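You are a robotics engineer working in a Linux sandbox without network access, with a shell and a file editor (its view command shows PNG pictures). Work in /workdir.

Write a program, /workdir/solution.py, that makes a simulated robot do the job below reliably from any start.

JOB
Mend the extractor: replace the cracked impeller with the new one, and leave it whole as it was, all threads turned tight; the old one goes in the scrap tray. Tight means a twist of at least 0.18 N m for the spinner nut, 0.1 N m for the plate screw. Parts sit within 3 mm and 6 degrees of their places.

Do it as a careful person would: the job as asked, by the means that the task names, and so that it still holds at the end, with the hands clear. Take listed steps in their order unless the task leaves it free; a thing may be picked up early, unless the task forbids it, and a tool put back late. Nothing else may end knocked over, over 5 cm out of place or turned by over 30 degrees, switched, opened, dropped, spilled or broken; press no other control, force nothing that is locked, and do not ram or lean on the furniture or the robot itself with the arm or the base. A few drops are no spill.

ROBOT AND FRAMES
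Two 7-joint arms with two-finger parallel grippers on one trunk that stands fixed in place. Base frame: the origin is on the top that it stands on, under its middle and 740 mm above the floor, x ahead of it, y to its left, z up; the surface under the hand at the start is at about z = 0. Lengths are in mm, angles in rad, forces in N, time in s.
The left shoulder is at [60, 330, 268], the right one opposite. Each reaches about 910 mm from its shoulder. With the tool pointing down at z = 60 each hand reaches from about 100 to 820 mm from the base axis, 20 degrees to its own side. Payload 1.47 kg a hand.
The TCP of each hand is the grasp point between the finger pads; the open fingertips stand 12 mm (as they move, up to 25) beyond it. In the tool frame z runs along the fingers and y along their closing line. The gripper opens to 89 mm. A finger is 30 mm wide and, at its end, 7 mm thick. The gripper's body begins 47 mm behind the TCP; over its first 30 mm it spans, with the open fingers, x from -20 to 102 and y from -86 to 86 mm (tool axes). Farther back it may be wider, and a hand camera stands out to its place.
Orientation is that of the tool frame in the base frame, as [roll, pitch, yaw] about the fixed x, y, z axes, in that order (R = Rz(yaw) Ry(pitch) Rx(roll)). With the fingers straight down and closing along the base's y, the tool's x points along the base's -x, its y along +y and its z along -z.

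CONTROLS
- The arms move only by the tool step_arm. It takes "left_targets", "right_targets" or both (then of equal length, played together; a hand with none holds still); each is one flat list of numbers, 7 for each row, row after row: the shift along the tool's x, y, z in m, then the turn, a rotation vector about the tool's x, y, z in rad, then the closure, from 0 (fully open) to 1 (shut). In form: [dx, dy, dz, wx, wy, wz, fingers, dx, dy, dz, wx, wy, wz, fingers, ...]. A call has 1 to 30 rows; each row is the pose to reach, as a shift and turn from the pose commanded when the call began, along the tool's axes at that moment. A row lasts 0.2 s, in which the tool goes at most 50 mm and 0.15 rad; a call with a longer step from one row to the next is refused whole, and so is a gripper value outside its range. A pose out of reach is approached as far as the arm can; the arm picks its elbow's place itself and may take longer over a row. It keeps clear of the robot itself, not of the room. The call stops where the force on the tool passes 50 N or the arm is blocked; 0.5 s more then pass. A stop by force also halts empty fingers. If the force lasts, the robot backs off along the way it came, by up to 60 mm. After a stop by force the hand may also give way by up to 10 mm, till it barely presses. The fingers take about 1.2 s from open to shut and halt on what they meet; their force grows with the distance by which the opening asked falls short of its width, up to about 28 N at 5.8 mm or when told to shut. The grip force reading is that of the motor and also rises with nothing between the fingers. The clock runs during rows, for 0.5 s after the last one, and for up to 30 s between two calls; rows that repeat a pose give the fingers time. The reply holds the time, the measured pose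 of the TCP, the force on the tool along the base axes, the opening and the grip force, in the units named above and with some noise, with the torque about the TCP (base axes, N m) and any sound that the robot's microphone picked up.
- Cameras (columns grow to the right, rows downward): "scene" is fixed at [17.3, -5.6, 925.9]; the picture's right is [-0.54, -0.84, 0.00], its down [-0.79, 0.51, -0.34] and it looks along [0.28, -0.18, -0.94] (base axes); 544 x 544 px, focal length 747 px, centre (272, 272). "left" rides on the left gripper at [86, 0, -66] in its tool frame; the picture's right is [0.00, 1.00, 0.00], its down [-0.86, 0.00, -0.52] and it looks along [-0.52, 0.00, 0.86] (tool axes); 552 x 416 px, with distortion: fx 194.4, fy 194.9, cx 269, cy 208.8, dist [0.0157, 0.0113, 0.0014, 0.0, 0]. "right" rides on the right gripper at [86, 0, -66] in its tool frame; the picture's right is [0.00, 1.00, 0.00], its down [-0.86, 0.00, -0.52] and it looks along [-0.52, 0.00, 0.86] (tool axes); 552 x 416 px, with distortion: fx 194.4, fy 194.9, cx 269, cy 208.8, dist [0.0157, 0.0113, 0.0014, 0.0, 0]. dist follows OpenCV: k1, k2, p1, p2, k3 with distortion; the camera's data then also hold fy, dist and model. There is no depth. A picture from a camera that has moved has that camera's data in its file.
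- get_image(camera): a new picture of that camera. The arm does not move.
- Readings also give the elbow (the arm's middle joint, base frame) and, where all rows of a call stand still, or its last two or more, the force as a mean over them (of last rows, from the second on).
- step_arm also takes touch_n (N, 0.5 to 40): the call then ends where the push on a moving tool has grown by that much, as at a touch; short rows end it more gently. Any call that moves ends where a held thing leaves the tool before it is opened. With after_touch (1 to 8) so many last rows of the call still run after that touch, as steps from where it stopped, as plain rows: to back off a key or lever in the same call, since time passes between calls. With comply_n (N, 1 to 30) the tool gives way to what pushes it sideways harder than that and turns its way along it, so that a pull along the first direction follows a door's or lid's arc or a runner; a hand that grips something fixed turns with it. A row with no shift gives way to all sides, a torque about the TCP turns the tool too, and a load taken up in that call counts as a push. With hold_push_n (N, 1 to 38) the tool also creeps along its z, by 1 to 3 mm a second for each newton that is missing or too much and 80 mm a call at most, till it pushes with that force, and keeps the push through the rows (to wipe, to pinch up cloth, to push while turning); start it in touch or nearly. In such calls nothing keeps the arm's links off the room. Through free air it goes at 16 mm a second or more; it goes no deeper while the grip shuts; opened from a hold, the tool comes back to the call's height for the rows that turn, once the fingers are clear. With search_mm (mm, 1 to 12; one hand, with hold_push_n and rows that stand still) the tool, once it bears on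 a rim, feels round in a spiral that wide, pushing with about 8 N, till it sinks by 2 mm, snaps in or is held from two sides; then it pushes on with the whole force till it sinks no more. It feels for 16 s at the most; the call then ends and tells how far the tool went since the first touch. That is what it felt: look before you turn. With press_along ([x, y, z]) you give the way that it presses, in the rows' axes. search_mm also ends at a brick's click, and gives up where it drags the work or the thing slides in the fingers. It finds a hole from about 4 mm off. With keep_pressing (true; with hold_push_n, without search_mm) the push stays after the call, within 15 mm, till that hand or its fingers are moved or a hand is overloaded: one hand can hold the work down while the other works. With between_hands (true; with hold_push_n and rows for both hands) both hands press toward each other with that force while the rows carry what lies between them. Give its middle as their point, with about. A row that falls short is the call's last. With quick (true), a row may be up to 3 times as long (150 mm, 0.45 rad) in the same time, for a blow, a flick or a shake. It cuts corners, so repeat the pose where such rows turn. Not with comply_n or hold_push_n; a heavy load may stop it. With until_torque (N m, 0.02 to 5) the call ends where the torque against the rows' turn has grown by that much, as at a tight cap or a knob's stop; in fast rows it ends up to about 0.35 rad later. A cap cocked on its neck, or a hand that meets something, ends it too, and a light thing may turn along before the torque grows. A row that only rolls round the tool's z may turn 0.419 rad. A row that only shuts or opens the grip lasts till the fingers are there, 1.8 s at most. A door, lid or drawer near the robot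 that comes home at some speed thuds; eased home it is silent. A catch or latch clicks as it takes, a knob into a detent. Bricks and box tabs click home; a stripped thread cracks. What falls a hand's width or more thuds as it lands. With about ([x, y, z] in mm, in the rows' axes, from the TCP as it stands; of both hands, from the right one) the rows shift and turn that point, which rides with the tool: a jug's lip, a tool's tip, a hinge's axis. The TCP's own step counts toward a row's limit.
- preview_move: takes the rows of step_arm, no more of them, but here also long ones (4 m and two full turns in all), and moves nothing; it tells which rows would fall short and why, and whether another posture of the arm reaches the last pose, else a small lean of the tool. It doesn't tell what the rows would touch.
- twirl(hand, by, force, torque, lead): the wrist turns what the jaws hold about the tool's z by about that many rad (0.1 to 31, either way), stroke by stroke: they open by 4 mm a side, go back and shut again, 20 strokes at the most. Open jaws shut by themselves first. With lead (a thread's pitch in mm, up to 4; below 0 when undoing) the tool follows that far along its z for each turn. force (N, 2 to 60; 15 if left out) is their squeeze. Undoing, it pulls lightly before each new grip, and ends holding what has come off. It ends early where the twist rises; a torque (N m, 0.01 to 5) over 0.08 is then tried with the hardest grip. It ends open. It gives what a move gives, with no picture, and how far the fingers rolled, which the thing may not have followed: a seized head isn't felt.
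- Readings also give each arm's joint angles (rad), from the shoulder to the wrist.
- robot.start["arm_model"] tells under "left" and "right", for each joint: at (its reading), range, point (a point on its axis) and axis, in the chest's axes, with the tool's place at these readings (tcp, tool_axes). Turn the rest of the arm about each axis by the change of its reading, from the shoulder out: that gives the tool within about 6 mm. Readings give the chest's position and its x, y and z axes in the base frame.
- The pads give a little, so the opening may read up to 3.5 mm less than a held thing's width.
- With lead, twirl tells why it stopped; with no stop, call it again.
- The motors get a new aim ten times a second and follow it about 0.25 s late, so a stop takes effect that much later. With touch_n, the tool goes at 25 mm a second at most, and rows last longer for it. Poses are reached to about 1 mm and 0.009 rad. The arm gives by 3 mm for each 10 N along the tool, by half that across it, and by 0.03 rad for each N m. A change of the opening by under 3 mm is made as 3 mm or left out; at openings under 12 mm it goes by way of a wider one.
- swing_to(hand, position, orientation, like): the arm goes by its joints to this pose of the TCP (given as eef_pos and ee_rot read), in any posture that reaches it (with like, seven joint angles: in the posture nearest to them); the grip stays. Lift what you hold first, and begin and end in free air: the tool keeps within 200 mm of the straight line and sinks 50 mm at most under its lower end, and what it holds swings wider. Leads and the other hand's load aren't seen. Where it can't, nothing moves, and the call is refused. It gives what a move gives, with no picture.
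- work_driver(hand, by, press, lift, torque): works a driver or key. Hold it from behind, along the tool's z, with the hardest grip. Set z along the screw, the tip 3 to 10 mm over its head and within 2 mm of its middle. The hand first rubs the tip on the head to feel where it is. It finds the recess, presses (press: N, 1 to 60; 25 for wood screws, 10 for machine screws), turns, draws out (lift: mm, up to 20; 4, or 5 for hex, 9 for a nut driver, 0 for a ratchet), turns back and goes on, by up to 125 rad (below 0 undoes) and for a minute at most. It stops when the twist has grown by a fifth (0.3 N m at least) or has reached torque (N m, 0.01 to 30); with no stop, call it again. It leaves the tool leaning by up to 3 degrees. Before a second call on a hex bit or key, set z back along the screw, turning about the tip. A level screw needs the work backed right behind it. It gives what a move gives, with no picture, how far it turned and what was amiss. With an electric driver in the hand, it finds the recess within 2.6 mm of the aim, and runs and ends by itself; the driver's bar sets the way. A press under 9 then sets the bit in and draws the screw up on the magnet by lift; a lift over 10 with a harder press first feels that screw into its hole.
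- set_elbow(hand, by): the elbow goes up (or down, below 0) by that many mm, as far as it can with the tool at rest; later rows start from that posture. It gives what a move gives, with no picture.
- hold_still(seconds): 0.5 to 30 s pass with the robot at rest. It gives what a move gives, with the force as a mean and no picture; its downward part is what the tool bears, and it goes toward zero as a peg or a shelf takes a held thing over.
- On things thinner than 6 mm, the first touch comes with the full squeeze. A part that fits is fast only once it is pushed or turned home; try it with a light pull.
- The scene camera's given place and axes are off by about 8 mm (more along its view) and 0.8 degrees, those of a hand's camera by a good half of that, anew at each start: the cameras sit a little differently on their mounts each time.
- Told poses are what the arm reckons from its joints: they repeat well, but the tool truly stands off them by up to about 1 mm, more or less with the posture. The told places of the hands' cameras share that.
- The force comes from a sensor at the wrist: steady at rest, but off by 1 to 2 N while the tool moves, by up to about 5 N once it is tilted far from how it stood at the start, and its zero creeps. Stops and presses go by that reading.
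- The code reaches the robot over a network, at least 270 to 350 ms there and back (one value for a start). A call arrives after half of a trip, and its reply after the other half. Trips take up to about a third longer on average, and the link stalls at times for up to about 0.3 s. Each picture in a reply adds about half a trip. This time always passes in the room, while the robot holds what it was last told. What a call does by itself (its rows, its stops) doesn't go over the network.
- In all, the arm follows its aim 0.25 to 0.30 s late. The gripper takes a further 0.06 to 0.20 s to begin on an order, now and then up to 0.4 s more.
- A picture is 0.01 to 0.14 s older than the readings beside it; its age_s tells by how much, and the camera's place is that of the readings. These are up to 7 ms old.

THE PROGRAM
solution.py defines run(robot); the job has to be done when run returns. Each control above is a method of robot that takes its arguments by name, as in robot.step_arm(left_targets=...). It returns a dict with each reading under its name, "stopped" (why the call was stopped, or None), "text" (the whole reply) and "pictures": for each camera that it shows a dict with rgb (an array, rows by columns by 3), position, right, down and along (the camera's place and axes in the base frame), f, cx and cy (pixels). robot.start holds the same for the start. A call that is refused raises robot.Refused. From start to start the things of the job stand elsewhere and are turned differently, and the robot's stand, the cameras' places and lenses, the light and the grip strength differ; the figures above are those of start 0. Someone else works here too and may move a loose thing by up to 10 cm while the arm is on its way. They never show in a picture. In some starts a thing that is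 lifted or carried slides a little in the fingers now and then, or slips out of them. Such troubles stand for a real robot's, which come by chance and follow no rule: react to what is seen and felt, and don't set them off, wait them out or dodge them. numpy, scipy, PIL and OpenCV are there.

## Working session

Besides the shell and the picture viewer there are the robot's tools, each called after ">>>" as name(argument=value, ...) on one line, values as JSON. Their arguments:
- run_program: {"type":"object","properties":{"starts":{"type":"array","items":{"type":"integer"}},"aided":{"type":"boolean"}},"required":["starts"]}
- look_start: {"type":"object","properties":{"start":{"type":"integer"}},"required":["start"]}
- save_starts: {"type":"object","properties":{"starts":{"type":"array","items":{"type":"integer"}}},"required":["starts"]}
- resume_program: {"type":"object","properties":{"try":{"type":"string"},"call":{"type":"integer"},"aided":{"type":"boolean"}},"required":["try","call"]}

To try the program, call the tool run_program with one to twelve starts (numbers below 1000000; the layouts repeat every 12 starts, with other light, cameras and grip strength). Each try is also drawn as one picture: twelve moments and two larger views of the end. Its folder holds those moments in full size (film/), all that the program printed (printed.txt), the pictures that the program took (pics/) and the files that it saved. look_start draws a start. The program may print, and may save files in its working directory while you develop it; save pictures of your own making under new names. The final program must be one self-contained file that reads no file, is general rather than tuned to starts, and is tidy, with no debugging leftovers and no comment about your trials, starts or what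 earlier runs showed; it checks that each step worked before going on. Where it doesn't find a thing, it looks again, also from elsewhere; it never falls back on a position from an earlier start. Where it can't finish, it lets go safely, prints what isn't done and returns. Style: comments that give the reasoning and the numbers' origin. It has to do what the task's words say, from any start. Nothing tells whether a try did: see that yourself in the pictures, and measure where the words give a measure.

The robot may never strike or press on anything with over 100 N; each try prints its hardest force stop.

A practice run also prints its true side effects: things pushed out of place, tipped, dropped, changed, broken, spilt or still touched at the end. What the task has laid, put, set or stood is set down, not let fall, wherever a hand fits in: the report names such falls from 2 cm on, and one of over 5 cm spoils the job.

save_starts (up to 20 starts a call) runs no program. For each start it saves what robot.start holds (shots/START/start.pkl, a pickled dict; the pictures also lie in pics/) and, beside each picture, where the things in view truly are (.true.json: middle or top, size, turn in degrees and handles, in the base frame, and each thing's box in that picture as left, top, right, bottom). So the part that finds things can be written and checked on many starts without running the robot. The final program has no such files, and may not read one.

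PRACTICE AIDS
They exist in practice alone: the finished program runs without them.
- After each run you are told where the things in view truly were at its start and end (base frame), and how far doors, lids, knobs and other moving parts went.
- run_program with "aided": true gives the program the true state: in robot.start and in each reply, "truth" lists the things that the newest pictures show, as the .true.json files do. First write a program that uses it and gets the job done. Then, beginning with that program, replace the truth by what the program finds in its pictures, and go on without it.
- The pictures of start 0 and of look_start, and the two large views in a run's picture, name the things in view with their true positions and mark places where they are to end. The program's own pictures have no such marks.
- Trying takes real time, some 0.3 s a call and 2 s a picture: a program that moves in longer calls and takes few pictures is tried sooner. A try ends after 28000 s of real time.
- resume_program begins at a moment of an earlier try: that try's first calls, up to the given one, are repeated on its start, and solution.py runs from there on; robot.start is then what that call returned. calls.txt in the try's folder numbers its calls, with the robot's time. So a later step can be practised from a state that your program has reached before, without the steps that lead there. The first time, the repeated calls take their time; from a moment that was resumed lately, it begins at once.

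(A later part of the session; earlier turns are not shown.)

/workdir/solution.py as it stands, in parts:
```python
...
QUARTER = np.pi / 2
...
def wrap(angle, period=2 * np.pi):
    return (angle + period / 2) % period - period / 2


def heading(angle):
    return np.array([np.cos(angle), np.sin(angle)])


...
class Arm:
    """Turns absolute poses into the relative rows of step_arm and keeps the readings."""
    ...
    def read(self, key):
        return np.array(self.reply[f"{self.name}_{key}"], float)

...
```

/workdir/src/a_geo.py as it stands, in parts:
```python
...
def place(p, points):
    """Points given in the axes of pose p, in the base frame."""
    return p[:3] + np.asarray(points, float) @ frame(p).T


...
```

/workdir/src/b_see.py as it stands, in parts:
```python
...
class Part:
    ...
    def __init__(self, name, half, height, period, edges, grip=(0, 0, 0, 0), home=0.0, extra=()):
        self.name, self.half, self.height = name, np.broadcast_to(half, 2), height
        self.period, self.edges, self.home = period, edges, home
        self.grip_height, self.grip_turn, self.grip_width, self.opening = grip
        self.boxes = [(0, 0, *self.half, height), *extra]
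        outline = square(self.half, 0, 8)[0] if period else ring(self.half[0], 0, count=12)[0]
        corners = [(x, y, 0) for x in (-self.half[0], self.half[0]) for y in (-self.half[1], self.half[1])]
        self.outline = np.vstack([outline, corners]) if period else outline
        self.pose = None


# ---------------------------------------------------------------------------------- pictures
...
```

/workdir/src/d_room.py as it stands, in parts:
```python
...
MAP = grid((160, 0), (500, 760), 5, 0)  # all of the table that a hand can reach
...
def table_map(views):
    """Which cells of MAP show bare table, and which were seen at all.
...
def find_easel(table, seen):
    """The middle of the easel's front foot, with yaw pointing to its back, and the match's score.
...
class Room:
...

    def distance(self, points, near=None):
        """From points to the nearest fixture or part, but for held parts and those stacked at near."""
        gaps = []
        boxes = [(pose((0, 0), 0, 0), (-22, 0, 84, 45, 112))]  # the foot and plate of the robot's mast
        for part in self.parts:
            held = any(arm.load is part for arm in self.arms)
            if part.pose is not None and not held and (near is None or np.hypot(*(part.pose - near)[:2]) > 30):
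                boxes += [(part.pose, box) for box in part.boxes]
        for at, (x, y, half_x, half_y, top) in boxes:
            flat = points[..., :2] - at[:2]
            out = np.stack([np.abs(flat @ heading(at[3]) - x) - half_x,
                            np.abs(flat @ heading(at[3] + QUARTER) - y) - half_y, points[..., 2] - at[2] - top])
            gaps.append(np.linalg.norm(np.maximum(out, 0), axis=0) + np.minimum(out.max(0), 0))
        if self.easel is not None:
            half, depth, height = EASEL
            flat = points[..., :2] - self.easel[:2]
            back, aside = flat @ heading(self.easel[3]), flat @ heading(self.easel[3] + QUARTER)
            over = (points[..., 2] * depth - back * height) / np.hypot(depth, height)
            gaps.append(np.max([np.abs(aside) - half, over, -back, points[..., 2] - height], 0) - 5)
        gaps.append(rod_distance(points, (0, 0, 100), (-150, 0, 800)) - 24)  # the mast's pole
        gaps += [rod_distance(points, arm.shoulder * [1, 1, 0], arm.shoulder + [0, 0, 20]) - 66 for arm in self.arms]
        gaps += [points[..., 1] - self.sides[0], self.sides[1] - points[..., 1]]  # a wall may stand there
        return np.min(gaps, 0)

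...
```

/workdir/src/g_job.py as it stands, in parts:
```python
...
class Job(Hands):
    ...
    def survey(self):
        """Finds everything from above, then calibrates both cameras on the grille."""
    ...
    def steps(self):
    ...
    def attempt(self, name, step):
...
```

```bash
                level = self.levels[k] = expected
            else:
                misses += 1
            # Slowly off the screw, lest the tip take a free one along.
            arm.move(arm.carrying(pose(axis, max(tip, level) + SCREW_RECESS + 3, compose(arm.aim, arm.held)[3])), 2)
            if misses > 4 or tip < expected - 1.8 or (tight and tip > SCREW_IN + 1.2):
                self.levels[k] = np.clip(tip, SCREW_IN, SCREW_OUT - 0.1)
                break
            if tight or spare > 0.7 * SCREW_PITCH:
                self.levels[k] = None if tight else SCREW_OUT
                arm.move(arm.carrying(pose(axis, CARRY, compose(arm.aim, arm.held)[3])), 2)
                return
            arm.play(arm.roll(axis, start, 0.4))
        raise Trouble("a plate screw doesn't " + ("come out" if undo else "go tight"))

    def nut_holds(self, arm):
        """Whether the nut is on its thread: a pull of 2 mm then takes about 5 N."""
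        start = arm.pose
        arm.play([at_height(arm.aim, start[2] + up) for up in (0, 1, 2.2, 2.2, 2.2)])
        holds = arm.pose[2] < start[2] + 1.2
        if holds:
            arm.move(at_height(arm.aim, start[2]))
        return holds

    def regrip_nut(self, arm, axis, yaw):
        arm.grip(40)
        arm.held = inverse(pose((0, 0), self.nut.grip_height, 0))
        arm.play([*arm.roll(axis, yaw, 0.4), arm.carrying(pose(axis, self.nut_level, yaw))])
        arm.grip(0)
        if abs(arm.width - self.nut.grip_width) > 3:
            raise Trouble("the fingers lost the nut")

    def nut_swing(self, arm):
        held = inverse(pose((0, 0), self.nut.grip_height, 0))
        return next(self.swings(arm, held, self.housing.pose, (self.nut.home, CARRY), self.nut.opening), None)

    def take_off_nut(self):
        def choices():
            ways = [(np.ptp(swing) - np.hypot(*(self.housing.pose[:2] - arm.shoulder[:2])) / 1000, arm, swing)
                    for arm in self.arms for swing in [self.nut_swing(arm)] if swing]
            return [(arm, pose(self.housing.pose, self.nut.home + self.nut.grip_height, swing[0]))
                    for _, arm, swing in sorted(ways, key=lambda way: -way[0])]

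        if self.nut.pose is not None:
            return
        arm = self.fetch(self.nut, choices)
        axis, (start, end) = self.housing.pose, self.nut_swing(arm)
        climb = NUT_PITCH * (end - start) / (2 * np.pi)
        # The push keeps the fan from turning along while the nut breaks loose.
        arm.wait(3, hold_push_n=12)
        arm.play(arm.roll(axis, start + 0.7, 0.07), hold_push_n=12)
        arm.move(at_height(arm.aim, arm.pose[2]))
        for _ in range(int(NUT_PITCH * (NUT_TURNS + 3) / climb)):
            arm.play(arm.roll(axis, end, 0.4, climb))
            self.nut_level = min(self.nut_level + climb, self.nut.home + NUT_PITCH * NUT_TURNS)
            if not self.nut_holds(arm):
                self.lift(arm)
                return self.park(arm)
            self.regrip_nut(arm, axis, start)
        raise Trouble("the spinner nut doesn't come off")

    def put_on_nut(self):
        nut = self.nut
        arm = self.fetch(nut, lambda: [way for way in self.choices(nut, at_height(self.housing.pose, nut.home))
                                       if self.nut_swing(way[0])])
        self.lift(arm)
        for _ in range(3):
            start, end = self.begin_strokes(arm, self.housing.pose, (nut.home, CARRY), False)
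            self.locate(arm, self.housing)
            if np.linalg.norm(self.housing.pose[:2] - arm.load_pose()[:2]) < 12 and arm.load_pose()[2] < CARRY + 10:
                break
        self.check_load(arm)
        axis, climb = self.housing.pose, NUT_PITCH * (end - start) / (2 * np.pi)
        self.nut_level = nut.home + NUT_PITCH * NUT_TURNS
        for radius in (0, 1.0, 1.8, 2.6):
            arm.align(arm.carrying(pose(axis, SHAFT_TOP + 4, start)))
            self.lower(arm, pose(axis, self.nut_level, start))
            if radius:
                self.wiggle(arm, radius)
            rows = arm.roll(axis, end, 0.3)
            arm.play([arm.aim, *rows, rows[-1]], hold_push_n=4)
            if self.nut_holds(arm):
                break
            arm.rise(SHAFT_TOP + 4 - arm.load_pose()[2], 3)
            arm.play(arm.roll(axis, start, 0.4))
        else:
            raise Trouble("the spinner nut doesn't catch its thread")
        nut.pose = None
        for _ in range(int(NUT_PITCH * (NUT_TURNS + 2) / -climb)):
            self.nut_level = max(self.nut_level + climb, nut.home)
            self.regrip_nut(arm, axis, start)
            near = self.nut_level + climb < nut.home + 0.4 * NUT_PITCH
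            if not near:
                arm.play(arm.roll(axis, end, 0.4, climb))
            elif self.wind(arm, axis, end, 0.08, 10, 0.3, 4):
                arm.move(arm.pose)
                return self.release(arm)
        raise Trouble("the spinner nut doesn't go tight")

    # ------------------------------------------------------------------------------ plate and impellers

    def take_off_plate(self):
        if self.plate.pose is None:
            arm = self.fetch(self.plate, lambda: self.choices(self.plate))
            self.lift(arm, CARRY + 8)  # the screws hang out below
            self.park(arm)

    def put_on_plate(self):
        arm, at = self.bring_square(self.plate)
        self.seat(arm, at, RIM + 4)
        self.release(arm)

    def bring_round(self, part, target, height):
        """Fetches an impeller and brings it over the tray or housing, which is then measured."""
        arm = self.fetch(part, lambda: self.choices(part, at_height(target.pose, height)))
        self.lift(arm)
        for _ in range(3):
            at = self.stance(arm, pose(target.pose, height, 0))
            if not self.bring(arm, at):
                raise Trouble(f"there is no way to the {target.name} with the {part.name}")
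            self.locate(arm, target)
            if np.linalg.norm(target.pose[:2] - arm.load_pose()[:2]) < 12 and arm.load_pose()[2] < CARRY + 10:
                self.check_load(arm)
                return arm, pose(target.pose, height, at[3])
        raise Trouble(f"the {target.name} doesn't stay in one place")

    def scrap_old(self):
        arm, at = self.bring_round(self.old, self.tray, TRAY_FLOOR)
        arm.move(arm.carrying(at_height(at, 45)), 12)
        if self.lower(arm, at) > 6:
            raise Trouble("the old impeller doesn't go down into the tray")
        self.release(arm, TRAY_FLOOR)

    def put_in_new(self):
        arm, at = self.bring_round(self.new, self.housing, self.new.home)
        self.seat(arm, at, RIM + 4, 4)
        self.release(arm)

    # ------------------------------------------------------------------------------ the whole

    def free_hands(self):
        """After a trouble: puts away what is held and takes both hands back to their rests."""
        for arm in self.arms:
            arm.move(arm.pose)
        for arm in self.arms:
            part = arm.load
            if part is None:
                if arm.aim[2] < 200:
                    arm.rise(HOVER, 10)
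            elif abs(arm.width - part.grip_width) > 4:
                part.pose, arm.load = pose(arm.load_pose(), 0, arm.load_pose()[3]), None
                arm.rise(HOVER, 10)
            elif part is self.driver:
                arm.rise(max(POST_TOP + 15 - arm.load_pose()[2], 1), 3)
                self.stow_driver(arm)
            elif arm.rise(12, 2, touch_n=5):  # it is fast to the fan
                arm.move(at_height(arm.aim, arm.pose[2] - 1))
                self.release(arm)
            else:
                self.lift(arm)
                self.park(arm)
        for arm in self.arms:
            self.retire(arm)

    def steps(self):
        return [("finding the things", self.survey),
                ("making room to work", self.make_room),
                ("taking off the grille", self.take_off_grille),
                ("undoing the plate screws", lambda: self.turn_screws(undo=True)),
                ("taking off the plate", self.take_off_plate),
                ("taking off the spinner nut", self.take_off_nut),
                ("putting the cracked impeller in the tray", self.scrap_old),
                ("putting in the new impeller", self.put_in_new),
                ("tightening the spinner nut", self.put_on_nut),
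                ("putting on the plate", self.put_on_plate),
                ("tightening the plate screws", lambda: self.turn_screws(undo=False)),
                ("snapping on the grille", self.put_on_grille),
                ("sliding the fan back", self.restore_fan),
                ("taking the hands clear", self.free_hands)]

    def attempt(self, name, step):
        for _ in range(3):
            try:
                step()
                return True
            except Trouble as trouble:
                print(f"While {name}: {trouble}.")
            try:
                self.free_hands()
            except Trouble as trouble:
                print(f"While freeing the hands: {trouble}.")
                return False
        return False


def run(robot):
    job = Job(robot)
    steps = job.steps()
    for done, (name, step) in enumerate(steps):
        if not job.attempt(name, step):
            print("Not done: " + "; ".join(name for name, _ in steps[done:]) + ".")
            return
    print("The new impeller is in, the extractor is whole, and the cracked impeller is in the tray.")
E
```

```text
(no output)
```

```bash
cd /workdir; python3 - <<'E'
p='src/d_room.py'; s=open(p).read()
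s=s.replace('''    def distance(self, points, near=None):''','''    def survey(self, views):
        """Maps the table's top and the easel, once the parts are known."""
        self.easel, self.sides = None, (-np.inf, np.inf)
        self.table, seen = table_map(views)
        easel, score = find_easel(self.table, seen & (self.distance(MAP) > 20))
        self.easel = easel if score > 0.72 else None
        across = MAP[self.table.sum(1) > 30, 0, 1]
        self.sides = across.min(), across.max()

    def on_table(self, points, near):
        """Whether the points lie on bare table, or on what the fan at near hides of it."""
        cells = np.clip(np.round((points[:, :2] - MAP[0, 0, :2]) / 5).astype(int), 0, np.array(MAP.shape[1::-1]) - 1)
        return np.all(self.table[cells[:, 1], cells[:, 0]] | (np.linalg.norm(points[:, :2] - near[:2], axis=1) < 135))

    def distance(self, points, near=None):''')
open(p,'w').write(s)
p='src/b_see.py'; s=open(p).read()
s=s.replace('''        self.pose = None

''','''        self.play = np.array([5, 1, 3, 0.02, 0.06, 0.005])  # how far it may lie off in the fingers
        self.pose = None

''',1)
open(p,'w').write(s)
E
cat > dev/wrap.py <<'E'


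# ======================= development wrapper (not part of the final program) =======================
import pickle, time, traceback, sys
np.set_printoptions(precision=2, suppress=True, linewidth=220)
SHOTS = []; TRUTH = {}; STATE = {}
TN = {"housing": "fan housing", "grille": "fan grille", "plate": "inlet plate", "nut": "spinner nut", "old impeller": "cracked impeller",
      "new impeller": "new impeller", "tray": "scrap tray", "stand": "screwdriver stand", "driver": "cross screwdriver"}
def fp(p): return "(%.1f %.1f %.1f y%.1f l%.1f,%.1f)" % (*p[:3], *np.degrees(p[3:6]))
_play, _look, _fit, _search, _reaches = Arm.play, Arm.look, fit, search, Arm.reaches
CALLS = [0]
class Counting:
    def __init__(s, r): s.r = r; s.start = r.start; s.Refused = r.Refused
    def __getattr__(s, n):
        f = getattr(s.r, n)
        def g(**k):
            out = f(**k); CALLS[0] += 1; STATE["last"] = out
            return out
        return g
def play(self, poses, **o):
    who = [f.name for f in traceback.extract_stack(limit=5)[:-1] if f.name not in ("move", "rise", "wait", "<lambda>")][-1]
    try:
        return _play(self, poses, **o)
    finally:
        r = self.reply; heard = " ".join(x for x in r["text"].split("\n") if x.startswith("heard"))
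        print("  #%d t%.0f %s %s n%d %s %s F%s Mz%.2f w%.1f %s %s" % (CALLS[0], r["clock"], self.name[0], who, len(np.atleast_2d(poses)),
              ",".join("%s%g" % (k[0], v) for k, v in o.items() if k != "press_along"), fp(self.pose), np.round(self.read("ft_force"), 1), self.read("moment")[2], self.width,
              (r["stopped"] or "")[11:75], heard), flush=True)
def look(self):
    v = _look(self); r = STATE["last"]; P = dict(r["pictures"][self.name])
    P.update(cam=self.name, pose=v.tool, w=self.width, truth=r.get("truth"), mount=self.mount.copy(), call=CALLS[0], step=STATE.get("step"),
             load=self.load and self.load.name, held=None if self.load is None else self.held.copy(), who=[f.name for f in traceback.extract_stack(limit=7)[:-1]])
    SHOTS.append(P); TRUTH.clear()
    for t in r.get("truth") or []:
        if "centre" in t: TRUTH.setdefault(t["name"], []).append(t)
    if "plate screw" in TRUTH: print("      screws", [(t["centre"], t["foot_top_z"], t["tilt"]) for t in TRUTH["plate screw"]])
    return v
def fit(views, part, guess, *a, **k):
    t0 = time.process_time(); p, s = _fit(views, part, guess, *a, **k); e = ""
    for t in TRUTH.get(TN[part.name], [])[:1]:
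        c = np.array(t["centre"][:2], float); y = np.radians(t["yaw"])
        if part.name == "housing": c -= 17 * heading(y + QUARTER)
        mid = place(p, (0, 0, part.height / 2))
        e = "err %s dyaw %.1f true z %s tilt %s" % (mid[:2] - c, np.degrees(wrap(p[3] - y, QUARTER)) if part.period else 0, t["foot_top_z"], t["tilt"])
    print("    fit[%d] %s x%d %s share %.2f moved %.1f %s" % (len(SHOTS) - 1, part.name, len(views), fp(p), s, np.linalg.norm((p - guess)[:3]), e), flush=True)
    return p, s
def search(views, part, *a):
    p, s = _search(views, part, *a); print("    search %s %s %.2f" % (part.name, fp(p), s)); return p, s
def reaches(self, way):
    ok = _reaches(self, way)
    if not ok: print("    unreachable", self.name, " ".join(fp(p) for p in way), STATE["last"]["text"][:260].replace("\n", " | "))
    return ok
Arm.play, Arm.look, Arm.reaches = play, look, reaches
def snapshot(job):
    return dict(parts={p.name: p.pose for p in job.room.parts}, arms={a.name: dict(mount=a.mount.copy(), aim=a.aim.copy(), opening=a.opening, load=a.load and a.load.name, held=a.held) for a in job.arms},
                room=(job.room.easel, job.room.table, job.room.sides), job={k: (list(v) if isinstance(v, list) else v) for k, v in vars(job).items() if k in KEEP})
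KEEP = ("closed", "levels", "nut_level", "fan_home", "driver_turn")
def run(robot):
    robot = Counting(robot); job = Job(robot); snaps = {}; first = 0
    if RESUME:
        first = RESUME[1]; S = pickle.loads(RESUME[0])
        for p in job.room.parts: p.pose = S["parts"][p.name]
        for a in job.arms:
            d = S["arms"][a.name]; a.mount[:] = d["mount"]; a.aim = d["aim"]; a.opening = d["opening"]; a.held = d["held"]
            a.load = next((p for p in job.room.parts if p.name == d["load"]), None)
        job.room.easel, job.room.table, job.room.sides = S["room"]; vars(job).update(S["job"])
    try:
        for k, (name, step) in enumerate(job.steps()):
            if k < first: continue
            if k >= STOP: break
            STATE["step"] = k; snaps[k] = (CALLS[0], pickle.dumps(snapshot(job)))
            print("== STEP %d %s at call %d cpu %.0f" % (k, name, CALLS[0], time.process_time()), flush=True)
            if not job.attempt(name, step):
                print("== FAILED", name); break
            if k == 0: print("   easel", job.room.easel, "sides", job.room.sides, "fan", fp(job.housing.pose), "mounts", [a.mount * [1, 1, 1, 57.3, 57.3, 57.3] for a in job.arms])
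        else: print("== DONE")
    except Exception: print("== CRASH"); traceback.print_exc(file=sys.stdout)
    snaps["end"] = (CALLS[0], pickle.dumps(snapshot(job)))
    pickle.dump(SHOTS, open("shots.pkl", "wb")); pickle.dump(snaps, open("snaps.pkl", "wb"))
E
cat > build.sh <<'E'
#!/bin/bash
# build.sh final | build.sh STOP [run start step]
cd /workdir
if [ "$1" = final ]; then cat src/*.py > solution.py; else
cat src/*.py dev/wrap.py > solution.py
echo "STOP = ${1:-99}" >> solution.py
if [ -n "$2" ]; then python3 - "$2" "$3" "$4" >> solution.py <<'P'
import sys,pickle
r,s,k=map(int,sys.argv[1:4]); c,b=pickle.load(open(f'/workdir/runs/{r:03d}_start{s}/snaps.pkl','rb'))[k]
print('RESUME =',(b,k)); print('call',c,file=sys.stderr)
P
else echo "RESUME = None" >> solution.py; fi; fi
python3 -m pyflakes solution.py 2>/dev/null; python3 -c "import ast;ast.parse(open('/workdir/solution.py').read())"
E
chmod +x build.sh; ./build.sh 1; wc -l solution.py; python3 -c "exec(open('solution.py').read())"
```

```text
1587 solution.py
```

>>> run_program(starts=[24,25,26,27,28,29,30,31,32,33,34,35], aided=true)

```text
start 24: the program ran to its end; ended at 71 s after 46 calls; force stops 0; side effects: none; picture: runs/033_start24/film.png
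truly, at the start (base frame, mm): fan housing middle [237.0, -176.0, 31.0], turned -102.0 degrees; new impeller middle [190.0, 25.0, 17.0], turned -106.0 degrees; inlet plate middle [220.0, -173.0, 59.0], turned -102.0 degrees; spinner nut middle [220.0, -173.0, 52.0], turned -102.0 degrees; fan grille middle [220.0, -173.0, 73.0], turned -102.0 degrees; cracked impeller middle [220.0, -173.0, 29.0], turned -102.0 degrees; scrap tray top [234.0, -389.0, 4.0], turned -109.0 degrees; fan leaflet middle [525.0, -156.0, 133.0], turned -93.0 degrees; scrap tray middle [234.0, -389.0, 15.0], turned -109.0 degrees; screwdriver stand middle [53.0, -524.0, 43.0], turned -121.0 degrees
truly, at the end (base frame, mm): fan housing middle [237.0, -176.0, 31.0], turned -102.0 degrees; new impeller middle [190.0, 25.0, 17.0], turned -106.0 degrees; inlet plate middle [220.0, -173.0, 59.0], turned -102.0 degrees; spinner nut middle [220.0, -173.0, 52.0], turned -102.0 degrees; fan grille middle [220.0, -173.0, 73.0], turned -102.0 degrees; cracked impeller middle [220.0, -173.0, 29.0], turned -102.0 degrees; scrap tray top [234.0, -389.0, 4.0], turned -109.0 degrees; scrap tray middle [234.0, -389.0, 15.0], turned -109.0 degrees; fan leaflet middle [525.0, -156.0, 133.0], turned -93.0 degrees; cross screwdriver middle [91.0, -513.0, 114.0], turned -125.0 degrees
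 r travel n10  (224.5 -170.1 240.2 y-53.3 l-0.2,-0.1) F[0.  0.1 0.2] Mz-0.01 w88.8  
      screws [([208.0, -233.0, 51.0], [42.0, 60.0], 0)]
  #28 t46 r travel n15  (225.2 -170.3 300.1 y44.1 l0.1,-0.2) F[-0.1  0.1  0.2] Mz0.00 w88.8  
      screws [([233.0, -113.0, 51.0], [42.0, 60.0], 0)]
    search grille (220.0 -170.0 57.7 y79.1 l0.0,0.0) 0.75
    fit[8] grille x1 (220.8 -168.9 57.7 y78.3 l0.0,0.0) share 0.98 moved 1.4 err [0.77 4.11] dyaw 0.3 true z [58.0, 89.0] tilt 0
    fit[8] grille x5 (220.2 -173.3 57.7 y78.4 l0.0,0.0) share 0.92 moved 4.4 err [ 0.24 -0.27] dyaw 0.4 true z [58.0, 89.0] tilt 0
  #31 t50 r travel n7  (299.9 -330.9 390.3 y25.7 l0.2,-0.1) F[-0.1  0.4  0.1] Mz-0.01 w88.8  
  #33 t54 l travel n16  (219.3 -173.5 240.6 y25.0 l0.0,-0.1) F[-0.1  0.2  0.2] Mz0.01 w88.8  
      screws [([233.0, -113.0, 51.0], [42.0, 60.0], 0)]
  #36 t58 l travel n10  (220.0 -173.3 149.8 y-38.0 l-0.1,0.2) F[ 0.  -0.2  0.6] Mz0.00 w88.8  
      screws [([233.0, -113.0, 51.0], [42.0, 60.0], 0), ([208.0, -233.0, 51.0], [42.0, 60.0], 0)]
  #39 t62 l travel n11  (220.6 -173.4 150.7 y-106.6 l0.2,0.1) F[-0.1 -0.1  0.2] Mz0.01 w88.8  
      screws [([233.0, -113.0, 51.0], [42.0, 60.0], 0), ([208.0, -233.0, 51.0], [42.0, 60.0], 0)]
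  #42 t66 l travel n10  (220.3 -173.2 239.5 y-169.7 l-0.0,0.1) F[-0.1  0.1  0.2] Mz0.02 w88.8  
      screws [([233.0, -113.0, 51.0], [42.0, 60.0], 0), ([208.0, -233.0, 51.0], [42.0, 60.0], 0)]
  #45 t70 l travel n15  (219.6 -173.5 300.0 y-72.2 l-0.0,-0.0) F[ 0.  -0.1  0.4] Mz0.02 w88.8  
      screws [([233.0, -113.0, 51.0], [42.0, 60.0], 0)]
    search grille (222.7 -173.3 57.7 y79.1 l0.0,0.0) 0.70
    fit[13] grille x1 (224.3 -174.2 57.7 y78.7 l0.0,0.0) share 0.84 moved 1.8 err [ 4.32 -1.23] dyaw 0.7 true z [58.0, 89.0] tilt 0
    fit[13] grille x5 (219.9 -172.2 57.7 y78.7 l0.0,0.0) share 0.89 moved 4.9 err [-0.1  0.8] dyaw 0.7 true z [58.0, 89.0] tilt 0
    fit[13] new impeller x14 (189.3 22.5 0.0 y0.0 l0.0,0.0) share 0.87 moved 7.3 err [-0.65 -2.51] dyaw 0.0 true z [0.0, 34.0] tilt 0
    fit[13] tray x14 (235.2 -387.4 0.0 y71.6 l0.0,0.0) share 0.73 moved 5.9 err [1.16 1.59] dyaw 0.6 true z [0.0, 30.0] tilt 0
    fit[13] stand x14 (51.4 -528.7 0.0 y-120.1 l0.0,0.0) share 0.45 moved 20.2 
   easel [ 430.   -155.      0.      6.24    0.      0.  ] sides (np.float64(-760.0), np.float64(560.0)) fan (219.9 -172.2 0.0 y258.7 l0.0,0.0) mounts [array([ 1.7 , -3.85,  5.88, -0.8 ,  0.29,  0.04]), array([ 1.38,  1.53,  3.54, -0.14,  0.29, -0.  ])]

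start 25: the program ran to its end; ended at 221 s after 150 calls; force stops 0; side effects: none; picture: runs/033_start25/film.png
truly, at the start (base frame, mm): fan housing middle [175.0, -135.0, 31.0], turned -29.0 degrees; new impeller middle [182.0, 126.0, 17.0], turned -155.0 degrees; inlet plate middle [167.0, -150.0, 59.0], turned -29.0 degrees; spinner nut middle [167.0, -150.0, 52.0], turned -29.0 degrees; plate screw middle [220.0, -180.0, 51.0], turned -29.0 degrees; fan grille middle [167.0, -150.0, 73.0], turned -29.0 degrees; cracked impeller middle [167.0, -150.0, 29.0], turned -29.0 degrees; scrap tray top [322.0, -402.0, 4.0], turned -68.0 degrees; fan leaflet middle [492.0, -60.0, 133.0], turned -77.0 degrees; scrap tray middle [322.0, -402.0, 15.0], turned -68.0 degrees; screwdriver stand middle [111.0, -503.0, 43.0], turned -85.0 degrees
truly, at the end (base frame, mm): fan housing middle [175.0, -135.0, 31.0], turned -29.0 degrees; new impeller middle [182.0, 126.0, 17.0], turned -155.0 degrees; inlet plate middle [167.0, -150.0, 59.0], turned -29.0 degrees; spinner nut middle [167.0, -150.0, 52.0], turned -29.0 degrees; plate screw middle [220.0, -180.0, 51.0], turned -29.0 degrees; fan grille middle [167.0, -150.0, 73.0], turned -29.0 degrees; cracked impeller middle [167.0, -150.0, 29.0], turned -29.0 degrees; scrap tray top [322.0, -402.0, 4.0], turned -68.0 degrees; cross screwdriver middle [136.0, -471.0, 114.0], turned -90.0 degrees; scrap tray middle [322.0, -402.0, 15.0], turned -68.0 degrees; screwdriver stand middle [111.0, -503.0, 43.0], turned -85.0 degrees; fan leaflet middle [492.0, -60.0, 133.0], turned -77.0 degrees
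0, 60.0], 0)]
  #125 t185 r travel n10  (167.3 -149.2 239.9 y-38.2 l-0.1,-0.0) F[ 0.3  0.  -0.1] Mz0.00 w88.8  
      screws [([114.0, -120.0, 51.0], [42.0, 60.0], 0), ([220.0, -180.0, 51.0], [42.0, 60.0], 0)]
  #128 t190 r travel n15  (167.2 -149.8 300.2 y58.8 l-0.1,-0.1) F[ 0.1 -0.2  0.1] Mz0.00 w88.8  
      screws [([114.0, -120.0, 51.0], [42.0, 60.0], 0), ([220.0, -180.0, 51.0], [42.0, 60.0], 0)]
    search grille (167.5 -150.0 57.7 y61.9 l0.0,0.0) 0.63
    fit[36] grille x1 (166.5 -149.5 57.7 y60.6 l0.0,0.0) share 0.96 moved 1.1 err [-0.54  0.47] dyaw -0.4 true z [58.0, 89.0] tilt 0
    fit[36] grille x5 (166.4 -149.7 57.7 y60.6 l0.0,0.0) share 0.91 moved 0.2 err [-0.58  0.32] dyaw -0.4 true z [58.0, 89.0] tilt 0
  #131 t194 r travel n9  (300.2 -329.9 389.9 y25.7 l-0.2,-0.0) F[ 0.3 -0.3  0. ] Mz0.00 w88.8  
  #133 t198 l travel n16  (166.0 -149.0 239.9 y19.6 l-0.1,0.2) F[0.1 0.2 0. ] Mz0.02 w88.8  
      screws [([114.0, -120.0, 51.0], [42.0, 60.0], 0), ([220.0, -180.0, 51.0], [42.0, 60.0], 0)]
  #136 t202 l travel n10  (166.2 -149.5 150.6 y-43.3 l0.0,0.0) F[-0.3  0.4  0. ] Mz0.00 w88.8  
      screws [([114.0, -120.0, 51.0], [42.0, 60.0], 0), ([220.0, -180.0, 51.0], [42.0, 60.0], 0)]
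  #139 t206 l travel n11  (166.3 -149.5 150.3 y-111.8 l0.2,-0.1) F[0.1 0.2 0.4] Mz0.01 w88.8  
      screws [([114.0, -120.0, 51.0], [42.0, 60.0], 0), ([220.0, -180.0, 51.0], [42.0, 60.0], 0)]
  #142 t209 l travel n10  (166.1 -149.7 240.6 y-174.9 l-0.1,0.2) F[0.1 0.2 0.1] Mz0.01 w88.8  
      screws [([114.0, -120.0, 51.0], [42.0, 60.0], 0), ([220.0, -180.0, 51.0], [42.0, 60.0], 0)]
  #145 t214 l travel n15  (166.0 -149.8 300.1 y-77.5 l0.1,0.1) F[-0.1  0.2  0.1] Mz0.01 w88.8  
      screws [([114.0, -120.0, 51.0], [42.0, 60.0], 0), ([220.0, -180.0, 51.0], [42.0, 60.0], 0)]
    search grille (166.4 -154.7 57.7 y58.4 l0.0,0.0) 0.55
    fit[41] grille x1 (167.4 -154.9 57.7 y56.7 l0.0,0.0) share 0.98 moved 1.0 err [ 0.42 -4.94] dyaw -4.3 true z [58.0, 89.0] tilt 0
    fit[41] grille x5 (167.6 -155.1 57.7 y56.7 l0.0,0.0) share 0.62 moved 0.2 err [ 0.62 -5.06] dyaw -4.3 true z [58.0, 89.0] tilt 0
While finding the things: the pictures of the grille don't agree.
  #147 t216 l free_hands n1  (166.2 -149.8 300.1 y-77.5 l0.1,0.1) F[-0.2  0.2  0.2] Mz0.01 w88.8  
  #148 t217 r free_hands n1  (300.0 -329.8 389.8 y25.8 l-0.2,0.0) F[ 0.1 -0.3  0.2] Mz0.00 w88.8  
  #150 t221 l travel n15  (299.7 330.0 390.6 y-25.8 l0.1,-0.3) F[0.  0.  0.2] Mz0.01 w88.8  
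== FAILED finding the things

start 26: the program ran to its end; ended at 195 s after 133 calls; force stops 0; side effects: none; picture: runs/033_start26/film.png
truly, at the start (base frame, mm): fan housing middle [193.0, -96.0, 31.0], turned -77.0 degrees; new impeller middle [158.0, 90.0, 17.0], turned -149.0 degrees; inlet plate middle [176.0, -100.0, 59.0], turned -77.0 degrees; fan grille middle [176.0, -100.0, 73.0], turned -77.0 degrees; cracked impeller middle [176.0, -100.0, 29.0], turned -77.0 degrees; scrap tray top [313.0, -310.0, 4.0], turned -108.0 degrees; fan leaflet middle [460.0, 16.0, 133.0], turned -94.0 degrees; scrap tray middle [313.0, -310.0, 15.0], turned -108.0 degrees
truly, at the end (base frame, mm): fan housing middle [193.0, -96.0, 31.0], turned -77.0 degrees; new impeller middle [158.0, 90.0, 17.0], turned -149.0 degrees; inlet plate middle [176.0, -100.0, 59.0], turned -77.0 degrees; spinner nut middle [176.0, -100.0, 52.0], turned -77.0 degrees; plate screw middle [190.0, -160.0, 51.0], turned -77.0 degrees; fan grille middle [176.0, -100.0, 73.0], turned -77.0 degrees; cracked impeller middle [176.0, -100.0, 29.0], turned -77.0 degrees; scrap tray top [313.0, -310.0, 4.0], turned -108.0 degrees; cross screwdriver middle [114.0, -427.0, 114.0], turned -94.0 degrees; scrap tray middle [313.0, -310.0, 15.0], turned -108.0 degrees; screwdriver stand middle [87.0, -457.0, 43.0], turned -89.0 degrees
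8.7  
      screws [([162.0, -41.0, 51.0], [42.0, 60.0], 0), ([190.0, -160.0, 51.0], [42.0, 60.0], 0)]
  #108 t158 l travel n10  (175.2 -100.2 239.8 y-172.2 l0.3,-0.3) F[-0.3 -0.2 -0.3] Mz0.00 w88.7  
      screws [([162.0, -41.0, 51.0], [42.0, 60.0], 0), ([190.0, -160.0, 51.0], [42.0, 60.0], 0)]
  #111 t162 l travel n15  (174.7 -99.9 299.8 y-74.9 l-0.2,0.1) F[-0.5  0.1  0.2] Mz0.00 w88.7  
      screws [([190.0, -160.0, 51.0], [42.0, 60.0], 0)]
    search grille (175.0 -100.0 57.7 y13.8 l0.0,0.0) 0.79
    fit[31] grille x1 (175.1 -100.3 57.7 y13.2 l0.0,0.0) share 0.96 moved 0.3 err [-0.88 -0.3 ] dyaw 0.2 true z [58.0, 89.0] tilt 0
    fit[31] grille x5 (175.1 -100.1 57.7 y13.1 l0.0,0.0) share 0.91 moved 0.2 err [-0.93 -0.08] dyaw 0.1 true z [58.0, 89.0] tilt 0
  #114 t167 l travel n14  (301.0 330.6 389.8 y-25.7 l0.0,0.0) F[-0.6 -0.2  0.3] Mz0.00 w88.7  
  #116 t172 r travel n19  (174.6 -100.5 240.2 y161.0 l-0.2,0.0) F[ 0.  -0.1  0. ] Mz0.00 w88.7  
      screws [([162.0, -41.0, 51.0], [42.0, 60.0], 0), ([190.0, -160.0, 51.0], [42.0, 60.0], 0)]
  #119 t176 r travel n10  (175.4 -100.6 149.8 y97.8 l0.1,-0.2) F[ 0.2  0.1 -0.1] Mz-0.01 w88.7  
      screws [([162.0, -41.0, 51.0], [42.0, 60.0], 0), ([190.0, -160.0, 51.0], [42.0, 60.0], 0)]
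  #122 t180 r travel n11  (175.2 -100.6 149.9 y29.2 l0.1,0.2) F[ 0.1 -0.1 -0.1] Mz0.00 w88.7  
      screws [([162.0, -41.0, 51.0], [42.0, 60.0], 0), ([190.0, -160.0, 51.0], [42.0, 60.0], 0)]
  #125 t184 r travel n10  (175.3 -100.2 240.1 y-34.1 l0.2,-0.1) F[ 0.1  0.1 -0.2] Mz0.00 w88.7  
      screws [([190.0, -160.0, 51.0], [42.0, 60.0], 0)]
  #128 t188 r travel n15  (174.5 -99.8 300.0 y63.2 l-0.2,-0.1) F[ 0.2  0.  -0.4] Mz0.00 w88.7  
      screws [([162.0, -41.0, 51.0], [42.0, 60.0], 0), ([190.0, -160.0, 51.0], [42.0, 60.0], 0)]
    search grille (180.1 -95.1 57.7 y13.8 l0.0,0.0) 0.64
    fit[36] grille x1 (180.3 -94.3 57.7 y12.4 l0.0,0.0) share 0.95 moved 0.8 err [4.34 5.68] dyaw -0.6 true z [58.0, 89.0] tilt 0
    fit[36] grille x5 (169.2 -96.8 57.7 y110.6 l0.0,0.0) share 0.64 moved 11.4 err [-6.84  3.19] dyaw 7.6 true z [58.0, 89.0] tilt 0
While finding the things: the pictures of the grille don't agree.
  #130 t190 l free_hands n1  (302.0 329.9 389.7 y-25.7 l0.0,0.0) F[-0.5 -0.2  0.4] Mz0.01 w88.7  
  #131 t192 r free_hands n1  (174.6 -99.8 300.0 y63.1 l-0.2,-0.2) F[ 0.3  0.  -0.3] Mz0.01 w88.7  
  #133 t194 r travel n9  (299.8 -329.8 390.3 y25.9 l0.1,0.3) F[ 0.2  0.  -0.1] Mz-0.01 w88.7  
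== FAILED finding the things

start 27: the program ran to its end; ended at 75 s after 46 calls; force stops 0; side effects: none; picture: runs/033_start27/film.png
truly, at the start (base frame, mm): fan housing middle [184.0, -141.0, 31.0], turned -97.0 degrees; new impeller middle [214.0, 71.0, 17.0], turned 61.0 degrees; inlet plate middle [167.0, -139.0, 59.0], turned -97.0 degrees; fan grille middle [167.0, -139.0, 73.0], turned -97.0 degrees; cracked impeller middle [167.0, -139.0, 29.0], turned -97.0 degrees; fan leaflet middle [496.0, -272.0, 133.0], turned -79.0 degrees; scrap tray middle [239.0, -436.0, 15.0], turned -75.0 degrees; cross screwdriver middle [61.0, -460.0, 114.0], turned -66.0 degrees
truly, at the end (base frame, mm): fan housing middle [184.0, -141.0, 31.0], turned -97.0 degrees; new impeller middle [214.0, 71.0, 17.0], turned 61.0 degrees; inlet plate middle [167.0, -139.0, 59.0], turned -97.0 degrees; spinner nut middle [167.0, -139.0, 52.0], turned -97.0 degrees; plate screw middle [159.0, -199.0, 51.0], turned -97.0 degrees; fan grille middle [167.0, -139.0, 73.0], turned -97.0 degrees; cracked impeller middle [167.0, -139.0, 29.0], turned -97.0 degrees; scrap tray top [239.0, -436.0, 4.0], turned -75.0 degrees; fan leaflet middle [496.0, -272.0, 133.0], turned -79.0 degrees; cross screwdriver middle [61.0, -460.0, 114.0], turned -66.0 degrees; scrap tray middle [239.0, -436.0, 15.0], turned -75.0 degrees
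.0 -137.5 240.8 y-35.9 l0.0,0.2) F[ 0.2  0.1 -0.4] Mz0.00 w88.7  
      screws [([174.0, -78.0, 51.0], [42.0, 60.0], 0), ([159.0, -199.0, 51.0], [42.0, 60.0], 0)]
  #28 t49 r travel n15  (165.3 -137.7 299.7 y61.2 l-0.1,-0.2) F[ 0.   0.  -0.1] Mz0.00 w88.7  
    search grille (165.0 -142.5 57.7 y82.5 l0.0,0.0) 0.62
    fit[8] grille x1 (165.2 -143.0 57.7 y83.2 l0.0,0.0) share 0.96 moved 0.5 err [-1.8  -3.97] dyaw 0.2 true z [58.0, 89.0] tilt 0
    fit[8] grille x5 (166.8 -139.3 57.7 y82.7 l0.0,0.0) share 0.94 moved 4.0 err [-0.22 -0.25] dyaw -0.3 true z [58.0, 89.0] tilt 0
  #31 t53 r travel n9  (299.7 -330.2 390.0 y25.8 l0.2,0.1) F[ 0.   0.4 -0.2] Mz0.00 w88.7  
  #33 t58 l travel n15  (166.3 -139.6 240.1 y20.1 l0.2,0.2) F[0.3 0.1 0.1] Mz0.00 w88.7  
      screws [([174.0, -78.0, 51.0], [42.0, 60.0], 0), ([159.0, -199.0, 51.0], [42.0, 60.0], 0)]
  #36 t62 l travel n10  (166.7 -139.0 150.2 y-42.8 l-0.1,0.2) F[0.2 0.2 0.3] Mz0.01 w88.7  
      screws [([174.0, -78.0, 51.0], [42.0, 60.0], 0), ([159.0, -199.0, 51.0], [42.0, 60.0], 0)]
  #39 t66 l travel n11  (167.0 -139.0 149.8 y-111.7 l-0.1,-0.1) F[0.2 0.1 0.2] Mz0.01 w88.7  
      screws [([174.0, -78.0, 51.0], [42.0, 60.0], 0), ([159.0, -199.0, 51.0], [42.0, 60.0], 0)]
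  #42 t70 l travel n10  (166.7 -138.9 240.1 y-174.5 l-0.0,0.0) F[ 0.3  0.  -0.1] Mz0.00 w88.7  
      screws [([174.0, -78.0, 51.0], [42.0, 60.0], 0), ([159.0, -199.0, 51.0], [42.0, 60.0], 0)]
  #45 t74 l travel n15  (166.6 -139.2 299.8 y-77.0 l0.0,-0.2) F[0.5 0.  0.2] Mz0.01 w88.7  
      screws [([159.0, -199.0, 51.0], [42.0, 60.0], 0)]
    search grille (164.3 -144.3 57.7 y82.5 l0.0,0.0) 0.73
    fit[13] grille x1 (164.9 -143.7 57.7 y83.0 l0.0,0.0) share 0.97 moved 0.8 err [-2.09 -4.74] dyaw 0.0 true z [58.0, 89.0] tilt 0
    fit[13] grille x5 (167.7 -139.4 57.7 y82.9 l0.0,0.0) share 0.94 moved 5.2 err [ 0.74 -0.36] dyaw -0.1 true z [58.0, 89.0] tilt 0
    fit[13] new impeller x14 (215.7 68.0 0.0 y0.0 l0.0,0.0) share 0.87 moved 6.3 err [ 1.72 -2.98] dyaw 0.0 true z [0.0, 34.0] tilt 0
    fit[13] tray x14 (237.1 -435.8 0.0 y104.2 l0.0,0.0) share 0.88 moved 1.1 err [-1.9   0.15] dyaw -0.8 true z [0.0, 30.0] tilt 0
    fit[13] stand x14 (47.9 -498.0 0.0 y-61.9 l0.0,0.0) share 0.48 moved 14.6 
   easel [ 400.   -290.      0.      0.16    0.      0.  ] sides (np.float64(-760.0), np.float64(540.0)) fan (167.7 -139.4 0.0 y262.9 l0.0,0.0) mounts [array([-1.61,  3.38,  1.93,  0.06, -0.45, -0.01]), array([-1.03,  0.2 , -6.46,  0.36,  0.02,  0.54])]

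start 28: the program ran to its end; ended at 146 s after 99 calls; force stops 0; side effects: none; picture: runs/033_start28/film.png
truly, at the start (base frame, mm): fan housing middle [241.0, -50.0, 31.0], turned 51.0 degrees; new impeller middle [10.0, -165.0, 17.0], turned -151.0 degrees; inlet plate middle [255.0, -61.0, 59.0], turned 51.0 degrees; spinner nut middle [255.0, -61.0, 52.0], turned 51.0 degrees; plate screw middle [293.0, -13.0, 51.0], turned 51.0 degrees; fan grille middle [255.0, -61.0, 73.0], turned 51.0 degrees; cracked impeller middle [255.0, -61.0, 29.0], turned 51.0 degrees; scrap tray top [126.0, 174.0, 4.0], turned 95.0 degrees; cross screwdriver middle [292.0, 350.0, 114.0], turned 117.0 degrees; screwdriver stand middle [299.0, 389.0, 43.0], turned 122.0 degrees; scrap tray middle [126.0, 174.0, 15.0], turned 95.0 degrees
truly, at the end (base frame, mm): fan housing middle [241.0, -50.0, 31.0], turned 51.0 degrees; new impeller middle [10.0, -165.0, 17.0], turned -151.0 degrees; inlet plate middle [255.0, -61.0, 59.0], turned 51.0 degrees; spinner nut middle [255.0, -61.0, 52.0], turned 51.0 degrees; plate screw middle [293.0, -13.0, 51.0], turned 51.0 degrees; fan grille middle [255.0, -61.0, 73.0], turned 51.0 degrees; cracked impeller middle [255.0, -61.0, 29.0], turned 51.0 degrees; scrap tray top [126.0, 174.0, 4.0], turned 95.0 degrees; cross screwdriver middle [292.0, 350.0, 114.0], turned 117.0 degrees; screwdriver stand middle [299.0, 389.0, 43.0], turned 122.0 degrees; scrap tray middle [126.0, 174.0, 15.0], turned 95.0 degrees
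urvey n1  (300.0 329.8 389.7 y-25.7 l0.0,0.1) F[-0.1 -0.3  0.6] Mz0.00 w88.8  
  #68 t102 r survey n1  (300.2 -330.6 389.5 y25.9 l-0.2,-0.1) F[-0.1  0.2 -0.3] Mz0.00 w88.8  
  #70 t105 l travel n8  (299.7 109.6 390.1 y8.5 l0.1,-0.1) F[-0.1 -0.4  0. ] Mz0.00 w88.8  
  #73 t108 l travel n8  (299.9 330.2 390.2 y-25.8 l0.0,0.1) F[ 0.4 -0.5  0.2] Mz0.01 w88.8  
      screws [([293.0, -13.0, 51.0], [42.0, 60.0], 0)]
  #76 t111 r travel n8  (300.1 -110.1 390.0 y-8.7 l0.2,0.1) F[ 0.   0.2 -0.3] Mz0.01 w88.8  
      screws [([293.0, -13.0, 51.0], [42.0, 60.0], 0)]
  #79 t115 r travel n8  (299.9 -330.3 389.9 y26.0 l0.0,-0.1) F[-0.1  0.2 -0.4] Mz0.01 w88.8  
      screws [([293.0, -13.0, 51.0], [42.0, 60.0], 0)]
    search grille (257.5 -62.5 57.7 y51.6 l0.0,0.0) 0.69
    search new impeller (6.0 -178.4 0.0 y0.0 l0.0,0.0) 0.70
    search tray (132.0 172.0 0.0 y96.3 l0.0,0.0) 0.69
  #82 t124 r travel n18  (257.8 -62.6 239.4 y150.8 l0.2,-0.1) F[-0.1  0.2 -0.4] Mz0.00 w88.8  
      screws [([217.0, -108.0, 51.0], [42.0, 60.0], 0), ([293.0, -13.0, 51.0], [42.0, 60.0], 0)]
  #85 t127 r travel n10  (258.0 -62.4 149.9 y87.9 l-0.1,0.1) F[-0.2  0.  -0.3] Mz0.01 w88.8  
      screws [([217.0, -108.0, 51.0], [42.0, 60.0], 0), ([293.0, -13.0, 51.0], [42.0, 60.0], 0)]
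  #88 t131 r travel n11  (257.7 -62.0 150.1 y19.1 l-0.0,0.1) F[-0.1  0.2 -0.3] Mz0.00 w88.8  
      screws [([217.0, -108.0, 51.0], [42.0, 60.0], 0), ([293.0, -13.0, 51.0], [42.0, 60.0], 0)]
  #91 t135 r travel n10  (257.6 -62.8 240.1 y-43.9 l0.0,-0.1) F[-0.1  0.1 -0.4] Mz0.01 w88.8  
      screws [([217.0, -108.0, 51.0], [42.0, 60.0], 0), ([293.0, -13.0, 51.0], [42.0, 60.0], 0)]
  #94 t139 r travel n15  (257.6 -62.2 300.0 y53.5 l0.0,-0.1) F[ 0.   0.1 -0.6] Mz0.01 w88.8  
      screws [([293.0, -13.0, 51.0], [42.0, 60.0], 0)]
    search grille (255.0 -70.0 57.7 y51.6 l0.0,0.0) 0.65
    fit[26] grille x1 (255.5 -68.6 57.7 y52.4 l0.0,0.0) share 0.96 moved 1.5 err [ 0.5  -7.63] dyaw 1.4 true z [58.0, 89.0] tilt 0
    fit[26] grille x5 (256.6 -67.9 57.7 y52.5 l0.0,0.0) share 0.64 moved 1.4 err [ 1.65 -6.86] dyaw 1.5 true z [58.0, 89.0] tilt 0
While finding the things: the pictures of the grille don't agree.
  #96 t141 l free_hands n1  (299.9 330.1 390.0 y-25.7 l0.0,0.1) F[ 0.6 -0.3  0.2] Mz0.00 w88.8  
  #97 t142 r free_hands n1  (257.6 -62.2 300.0 y53.4 l0.0,-0.1) F[ 0.   0.  -0.3] Mz0.01 w88.8  
  #99 t146 r travel n10  (300.0 -330.5 390.3 y25.8 l0.1,-0.2) F[ 0.1  0.1 -0.3] Mz0.01 w88.8  
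== FAILED finding the things

start 29: the program ran to its end; ended at 232 s after 150 calls; force stops 0; side effects: none; picture: runs/033_start29/film.png
truly, at the start (base frame, mm): fan housing middle [230.0, -57.0, 31.0], turned -110.0 degrees; new impeller middle [121.0, 131.0, 17.0], turned 90.0 degrees; inlet plate middle [214.0, -51.0, 59.0], turned -110.0 degrees; spinner nut middle [214.0, -51.0, 52.0], turned -110.0 degrees; plate screw middle [235.0, 6.0, 51.0], turned -110.0 degrees; fan grille middle [214.0, -51.0, 73.0], turned -110.0 degrees; cracked impeller middle [214.0, -51.0, 29.0], turned -110.0 degrees; scrap tray top [241.0, -305.0, 4.0], turned -89.0 degrees; fan leaflet middle [483.0, -151.0, 133.0], turned -94.0 degrees; cross screwdriver middle [196.0, -435.0, 114.0], turned -89.0 degrees; scrap tray middle [241.0, -305.0, 15.0], turned -89.0 degrees; screwdriver stand middle [172.0, -467.0, 43.0], turned -84.0 degrees
truly, at the end (base frame, mm): fan housing middle [230.0, -57.0, 31.0], turned -110.0 degrees; new impeller middle [121.0, 131.0, 17.0], turned 90.0 degrees; inlet plate middle [214.0, -51.0, 59.0], turned -110.0 degrees; spinner nut middle [214.0, -51.0, 52.0], turned -110.0 degrees; fan grille middle [214.0, -51.0, 73.0], turned -110.0 degrees; cracked impeller middle [214.0, -51.0, 29.0], turned -110.0 degrees; scrap tray top [241.0, -305.0, 4.0], turned -89.0 degrees; cross screwdriver middle [196.0, -435.0, 114.0], turned -89.0 degrees; scrap tray middle [241.0, -305.0, 15.0], turned -89.0 degrees; fan leaflet middle [483.0, -151.0, 133.0], turned -94.0 degrees; screwdriver stand middle [172.0, -467.0, 43.0], turned -84.0 degrees
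  0.5] Mz0.00 w88.7  
      screws [([235.0, 6.0, 51.0], [42.0, 60.0], 0), ([193.0, -109.0, 51.0], [42.0, 60.0], 0)]
  #122 t190 r travel n11  (215.2 -52.5 149.9 y26.4 l-0.2,-0.2) F[ 0.  -0.3  0.3] Mz0.00 w88.7  
      screws [([235.0, 6.0, 51.0], [42.0, 60.0], 0), ([193.0, -109.0, 51.0], [42.0, 60.0], 0)]
  #125 t194 r travel n10  (215.0 -52.5 240.5 y-36.6 l-0.0,-0.2) F[-0.2 -0.1  0.3] Mz0.00 w88.7  
      screws [([235.0, 6.0, 51.0], [42.0, 60.0], 0), ([193.0, -109.0, 51.0], [42.0, 60.0], 0)]
  #128 t200 r travel n15  (215.4 -52.5 300.2 y60.7 l0.1,-0.0) F[-0.3 -0.1  0.5] Mz0.00 w88.7  
    search grille (215.0 -50.0 57.7 y68.8 l0.0,0.0) 0.65
    fit[36] grille x1 (214.0 -50.8 57.7 y70.0 l0.0,0.0) share 0.97 moved 1.3 err [-0.    0.19] dyaw 0.0 true z [58.0, 89.0] tilt 0
    fit[36] grille x5 (213.9 -51.2 57.7 y70.0 l0.0,0.0) share 0.90 moved 0.4 err [-0.13 -0.16] dyaw -0.0 true z [58.0, 89.0] tilt 0
  #131 t204 r travel n10  (300.6 -330.6 390.1 y25.8 l-0.1,-0.1) F[-0.7  0.   0.3] Mz0.01 w88.7  
  #133 t208 l travel n13  (214.3 -51.5 240.2 y29.5 l0.0,-0.1) F[ 0.3 -0.4  0. ] Mz0.00 w88.7  
      screws [([235.0, 6.0, 51.0], [42.0, 60.0], 0)]
  #136 t212 l travel n10  (214.0 -51.5 150.6 y-33.5 l0.0,-0.1) F[ 0.3 -0.3  0.1] Mz0.00 w88.7  
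      screws [([235.0, 6.0, 51.0], [42.0, 60.0], 0), ([193.0, -109.0, 51.0], [42.0, 60.0], 0)]
  #139 t216 l travel n11  (213.9 -51.5 150.4 y-102.3 l0.1,0.1) F[ 0.2 -0.2  0.1] Mz0.00 w88.7  
      screws [([235.0, 6.0, 51.0], [42.0, 60.0], 0), ([193.0, -109.0, 51.0], [42.0, 60.0], 0)]
  #142 t220 l travel n10  (214.2 -51.2 240.4 y-165.5 l0.0,0.4) F[ 0.2 -0.3 -0.1] Mz0.00 w88.7  
      screws [([193.0, -109.0, 51.0], [42.0, 60.0], 0)]
  #145 t225 l travel n15  (213.5 -51.3 300.1 y-68.2 l-0.1,0.2) F[ 0.5 -0.5  0. ] Mz0.00 w88.7  
    search grille (208.9 -43.7 57.7 y72.2 l0.0,0.0) 0.64
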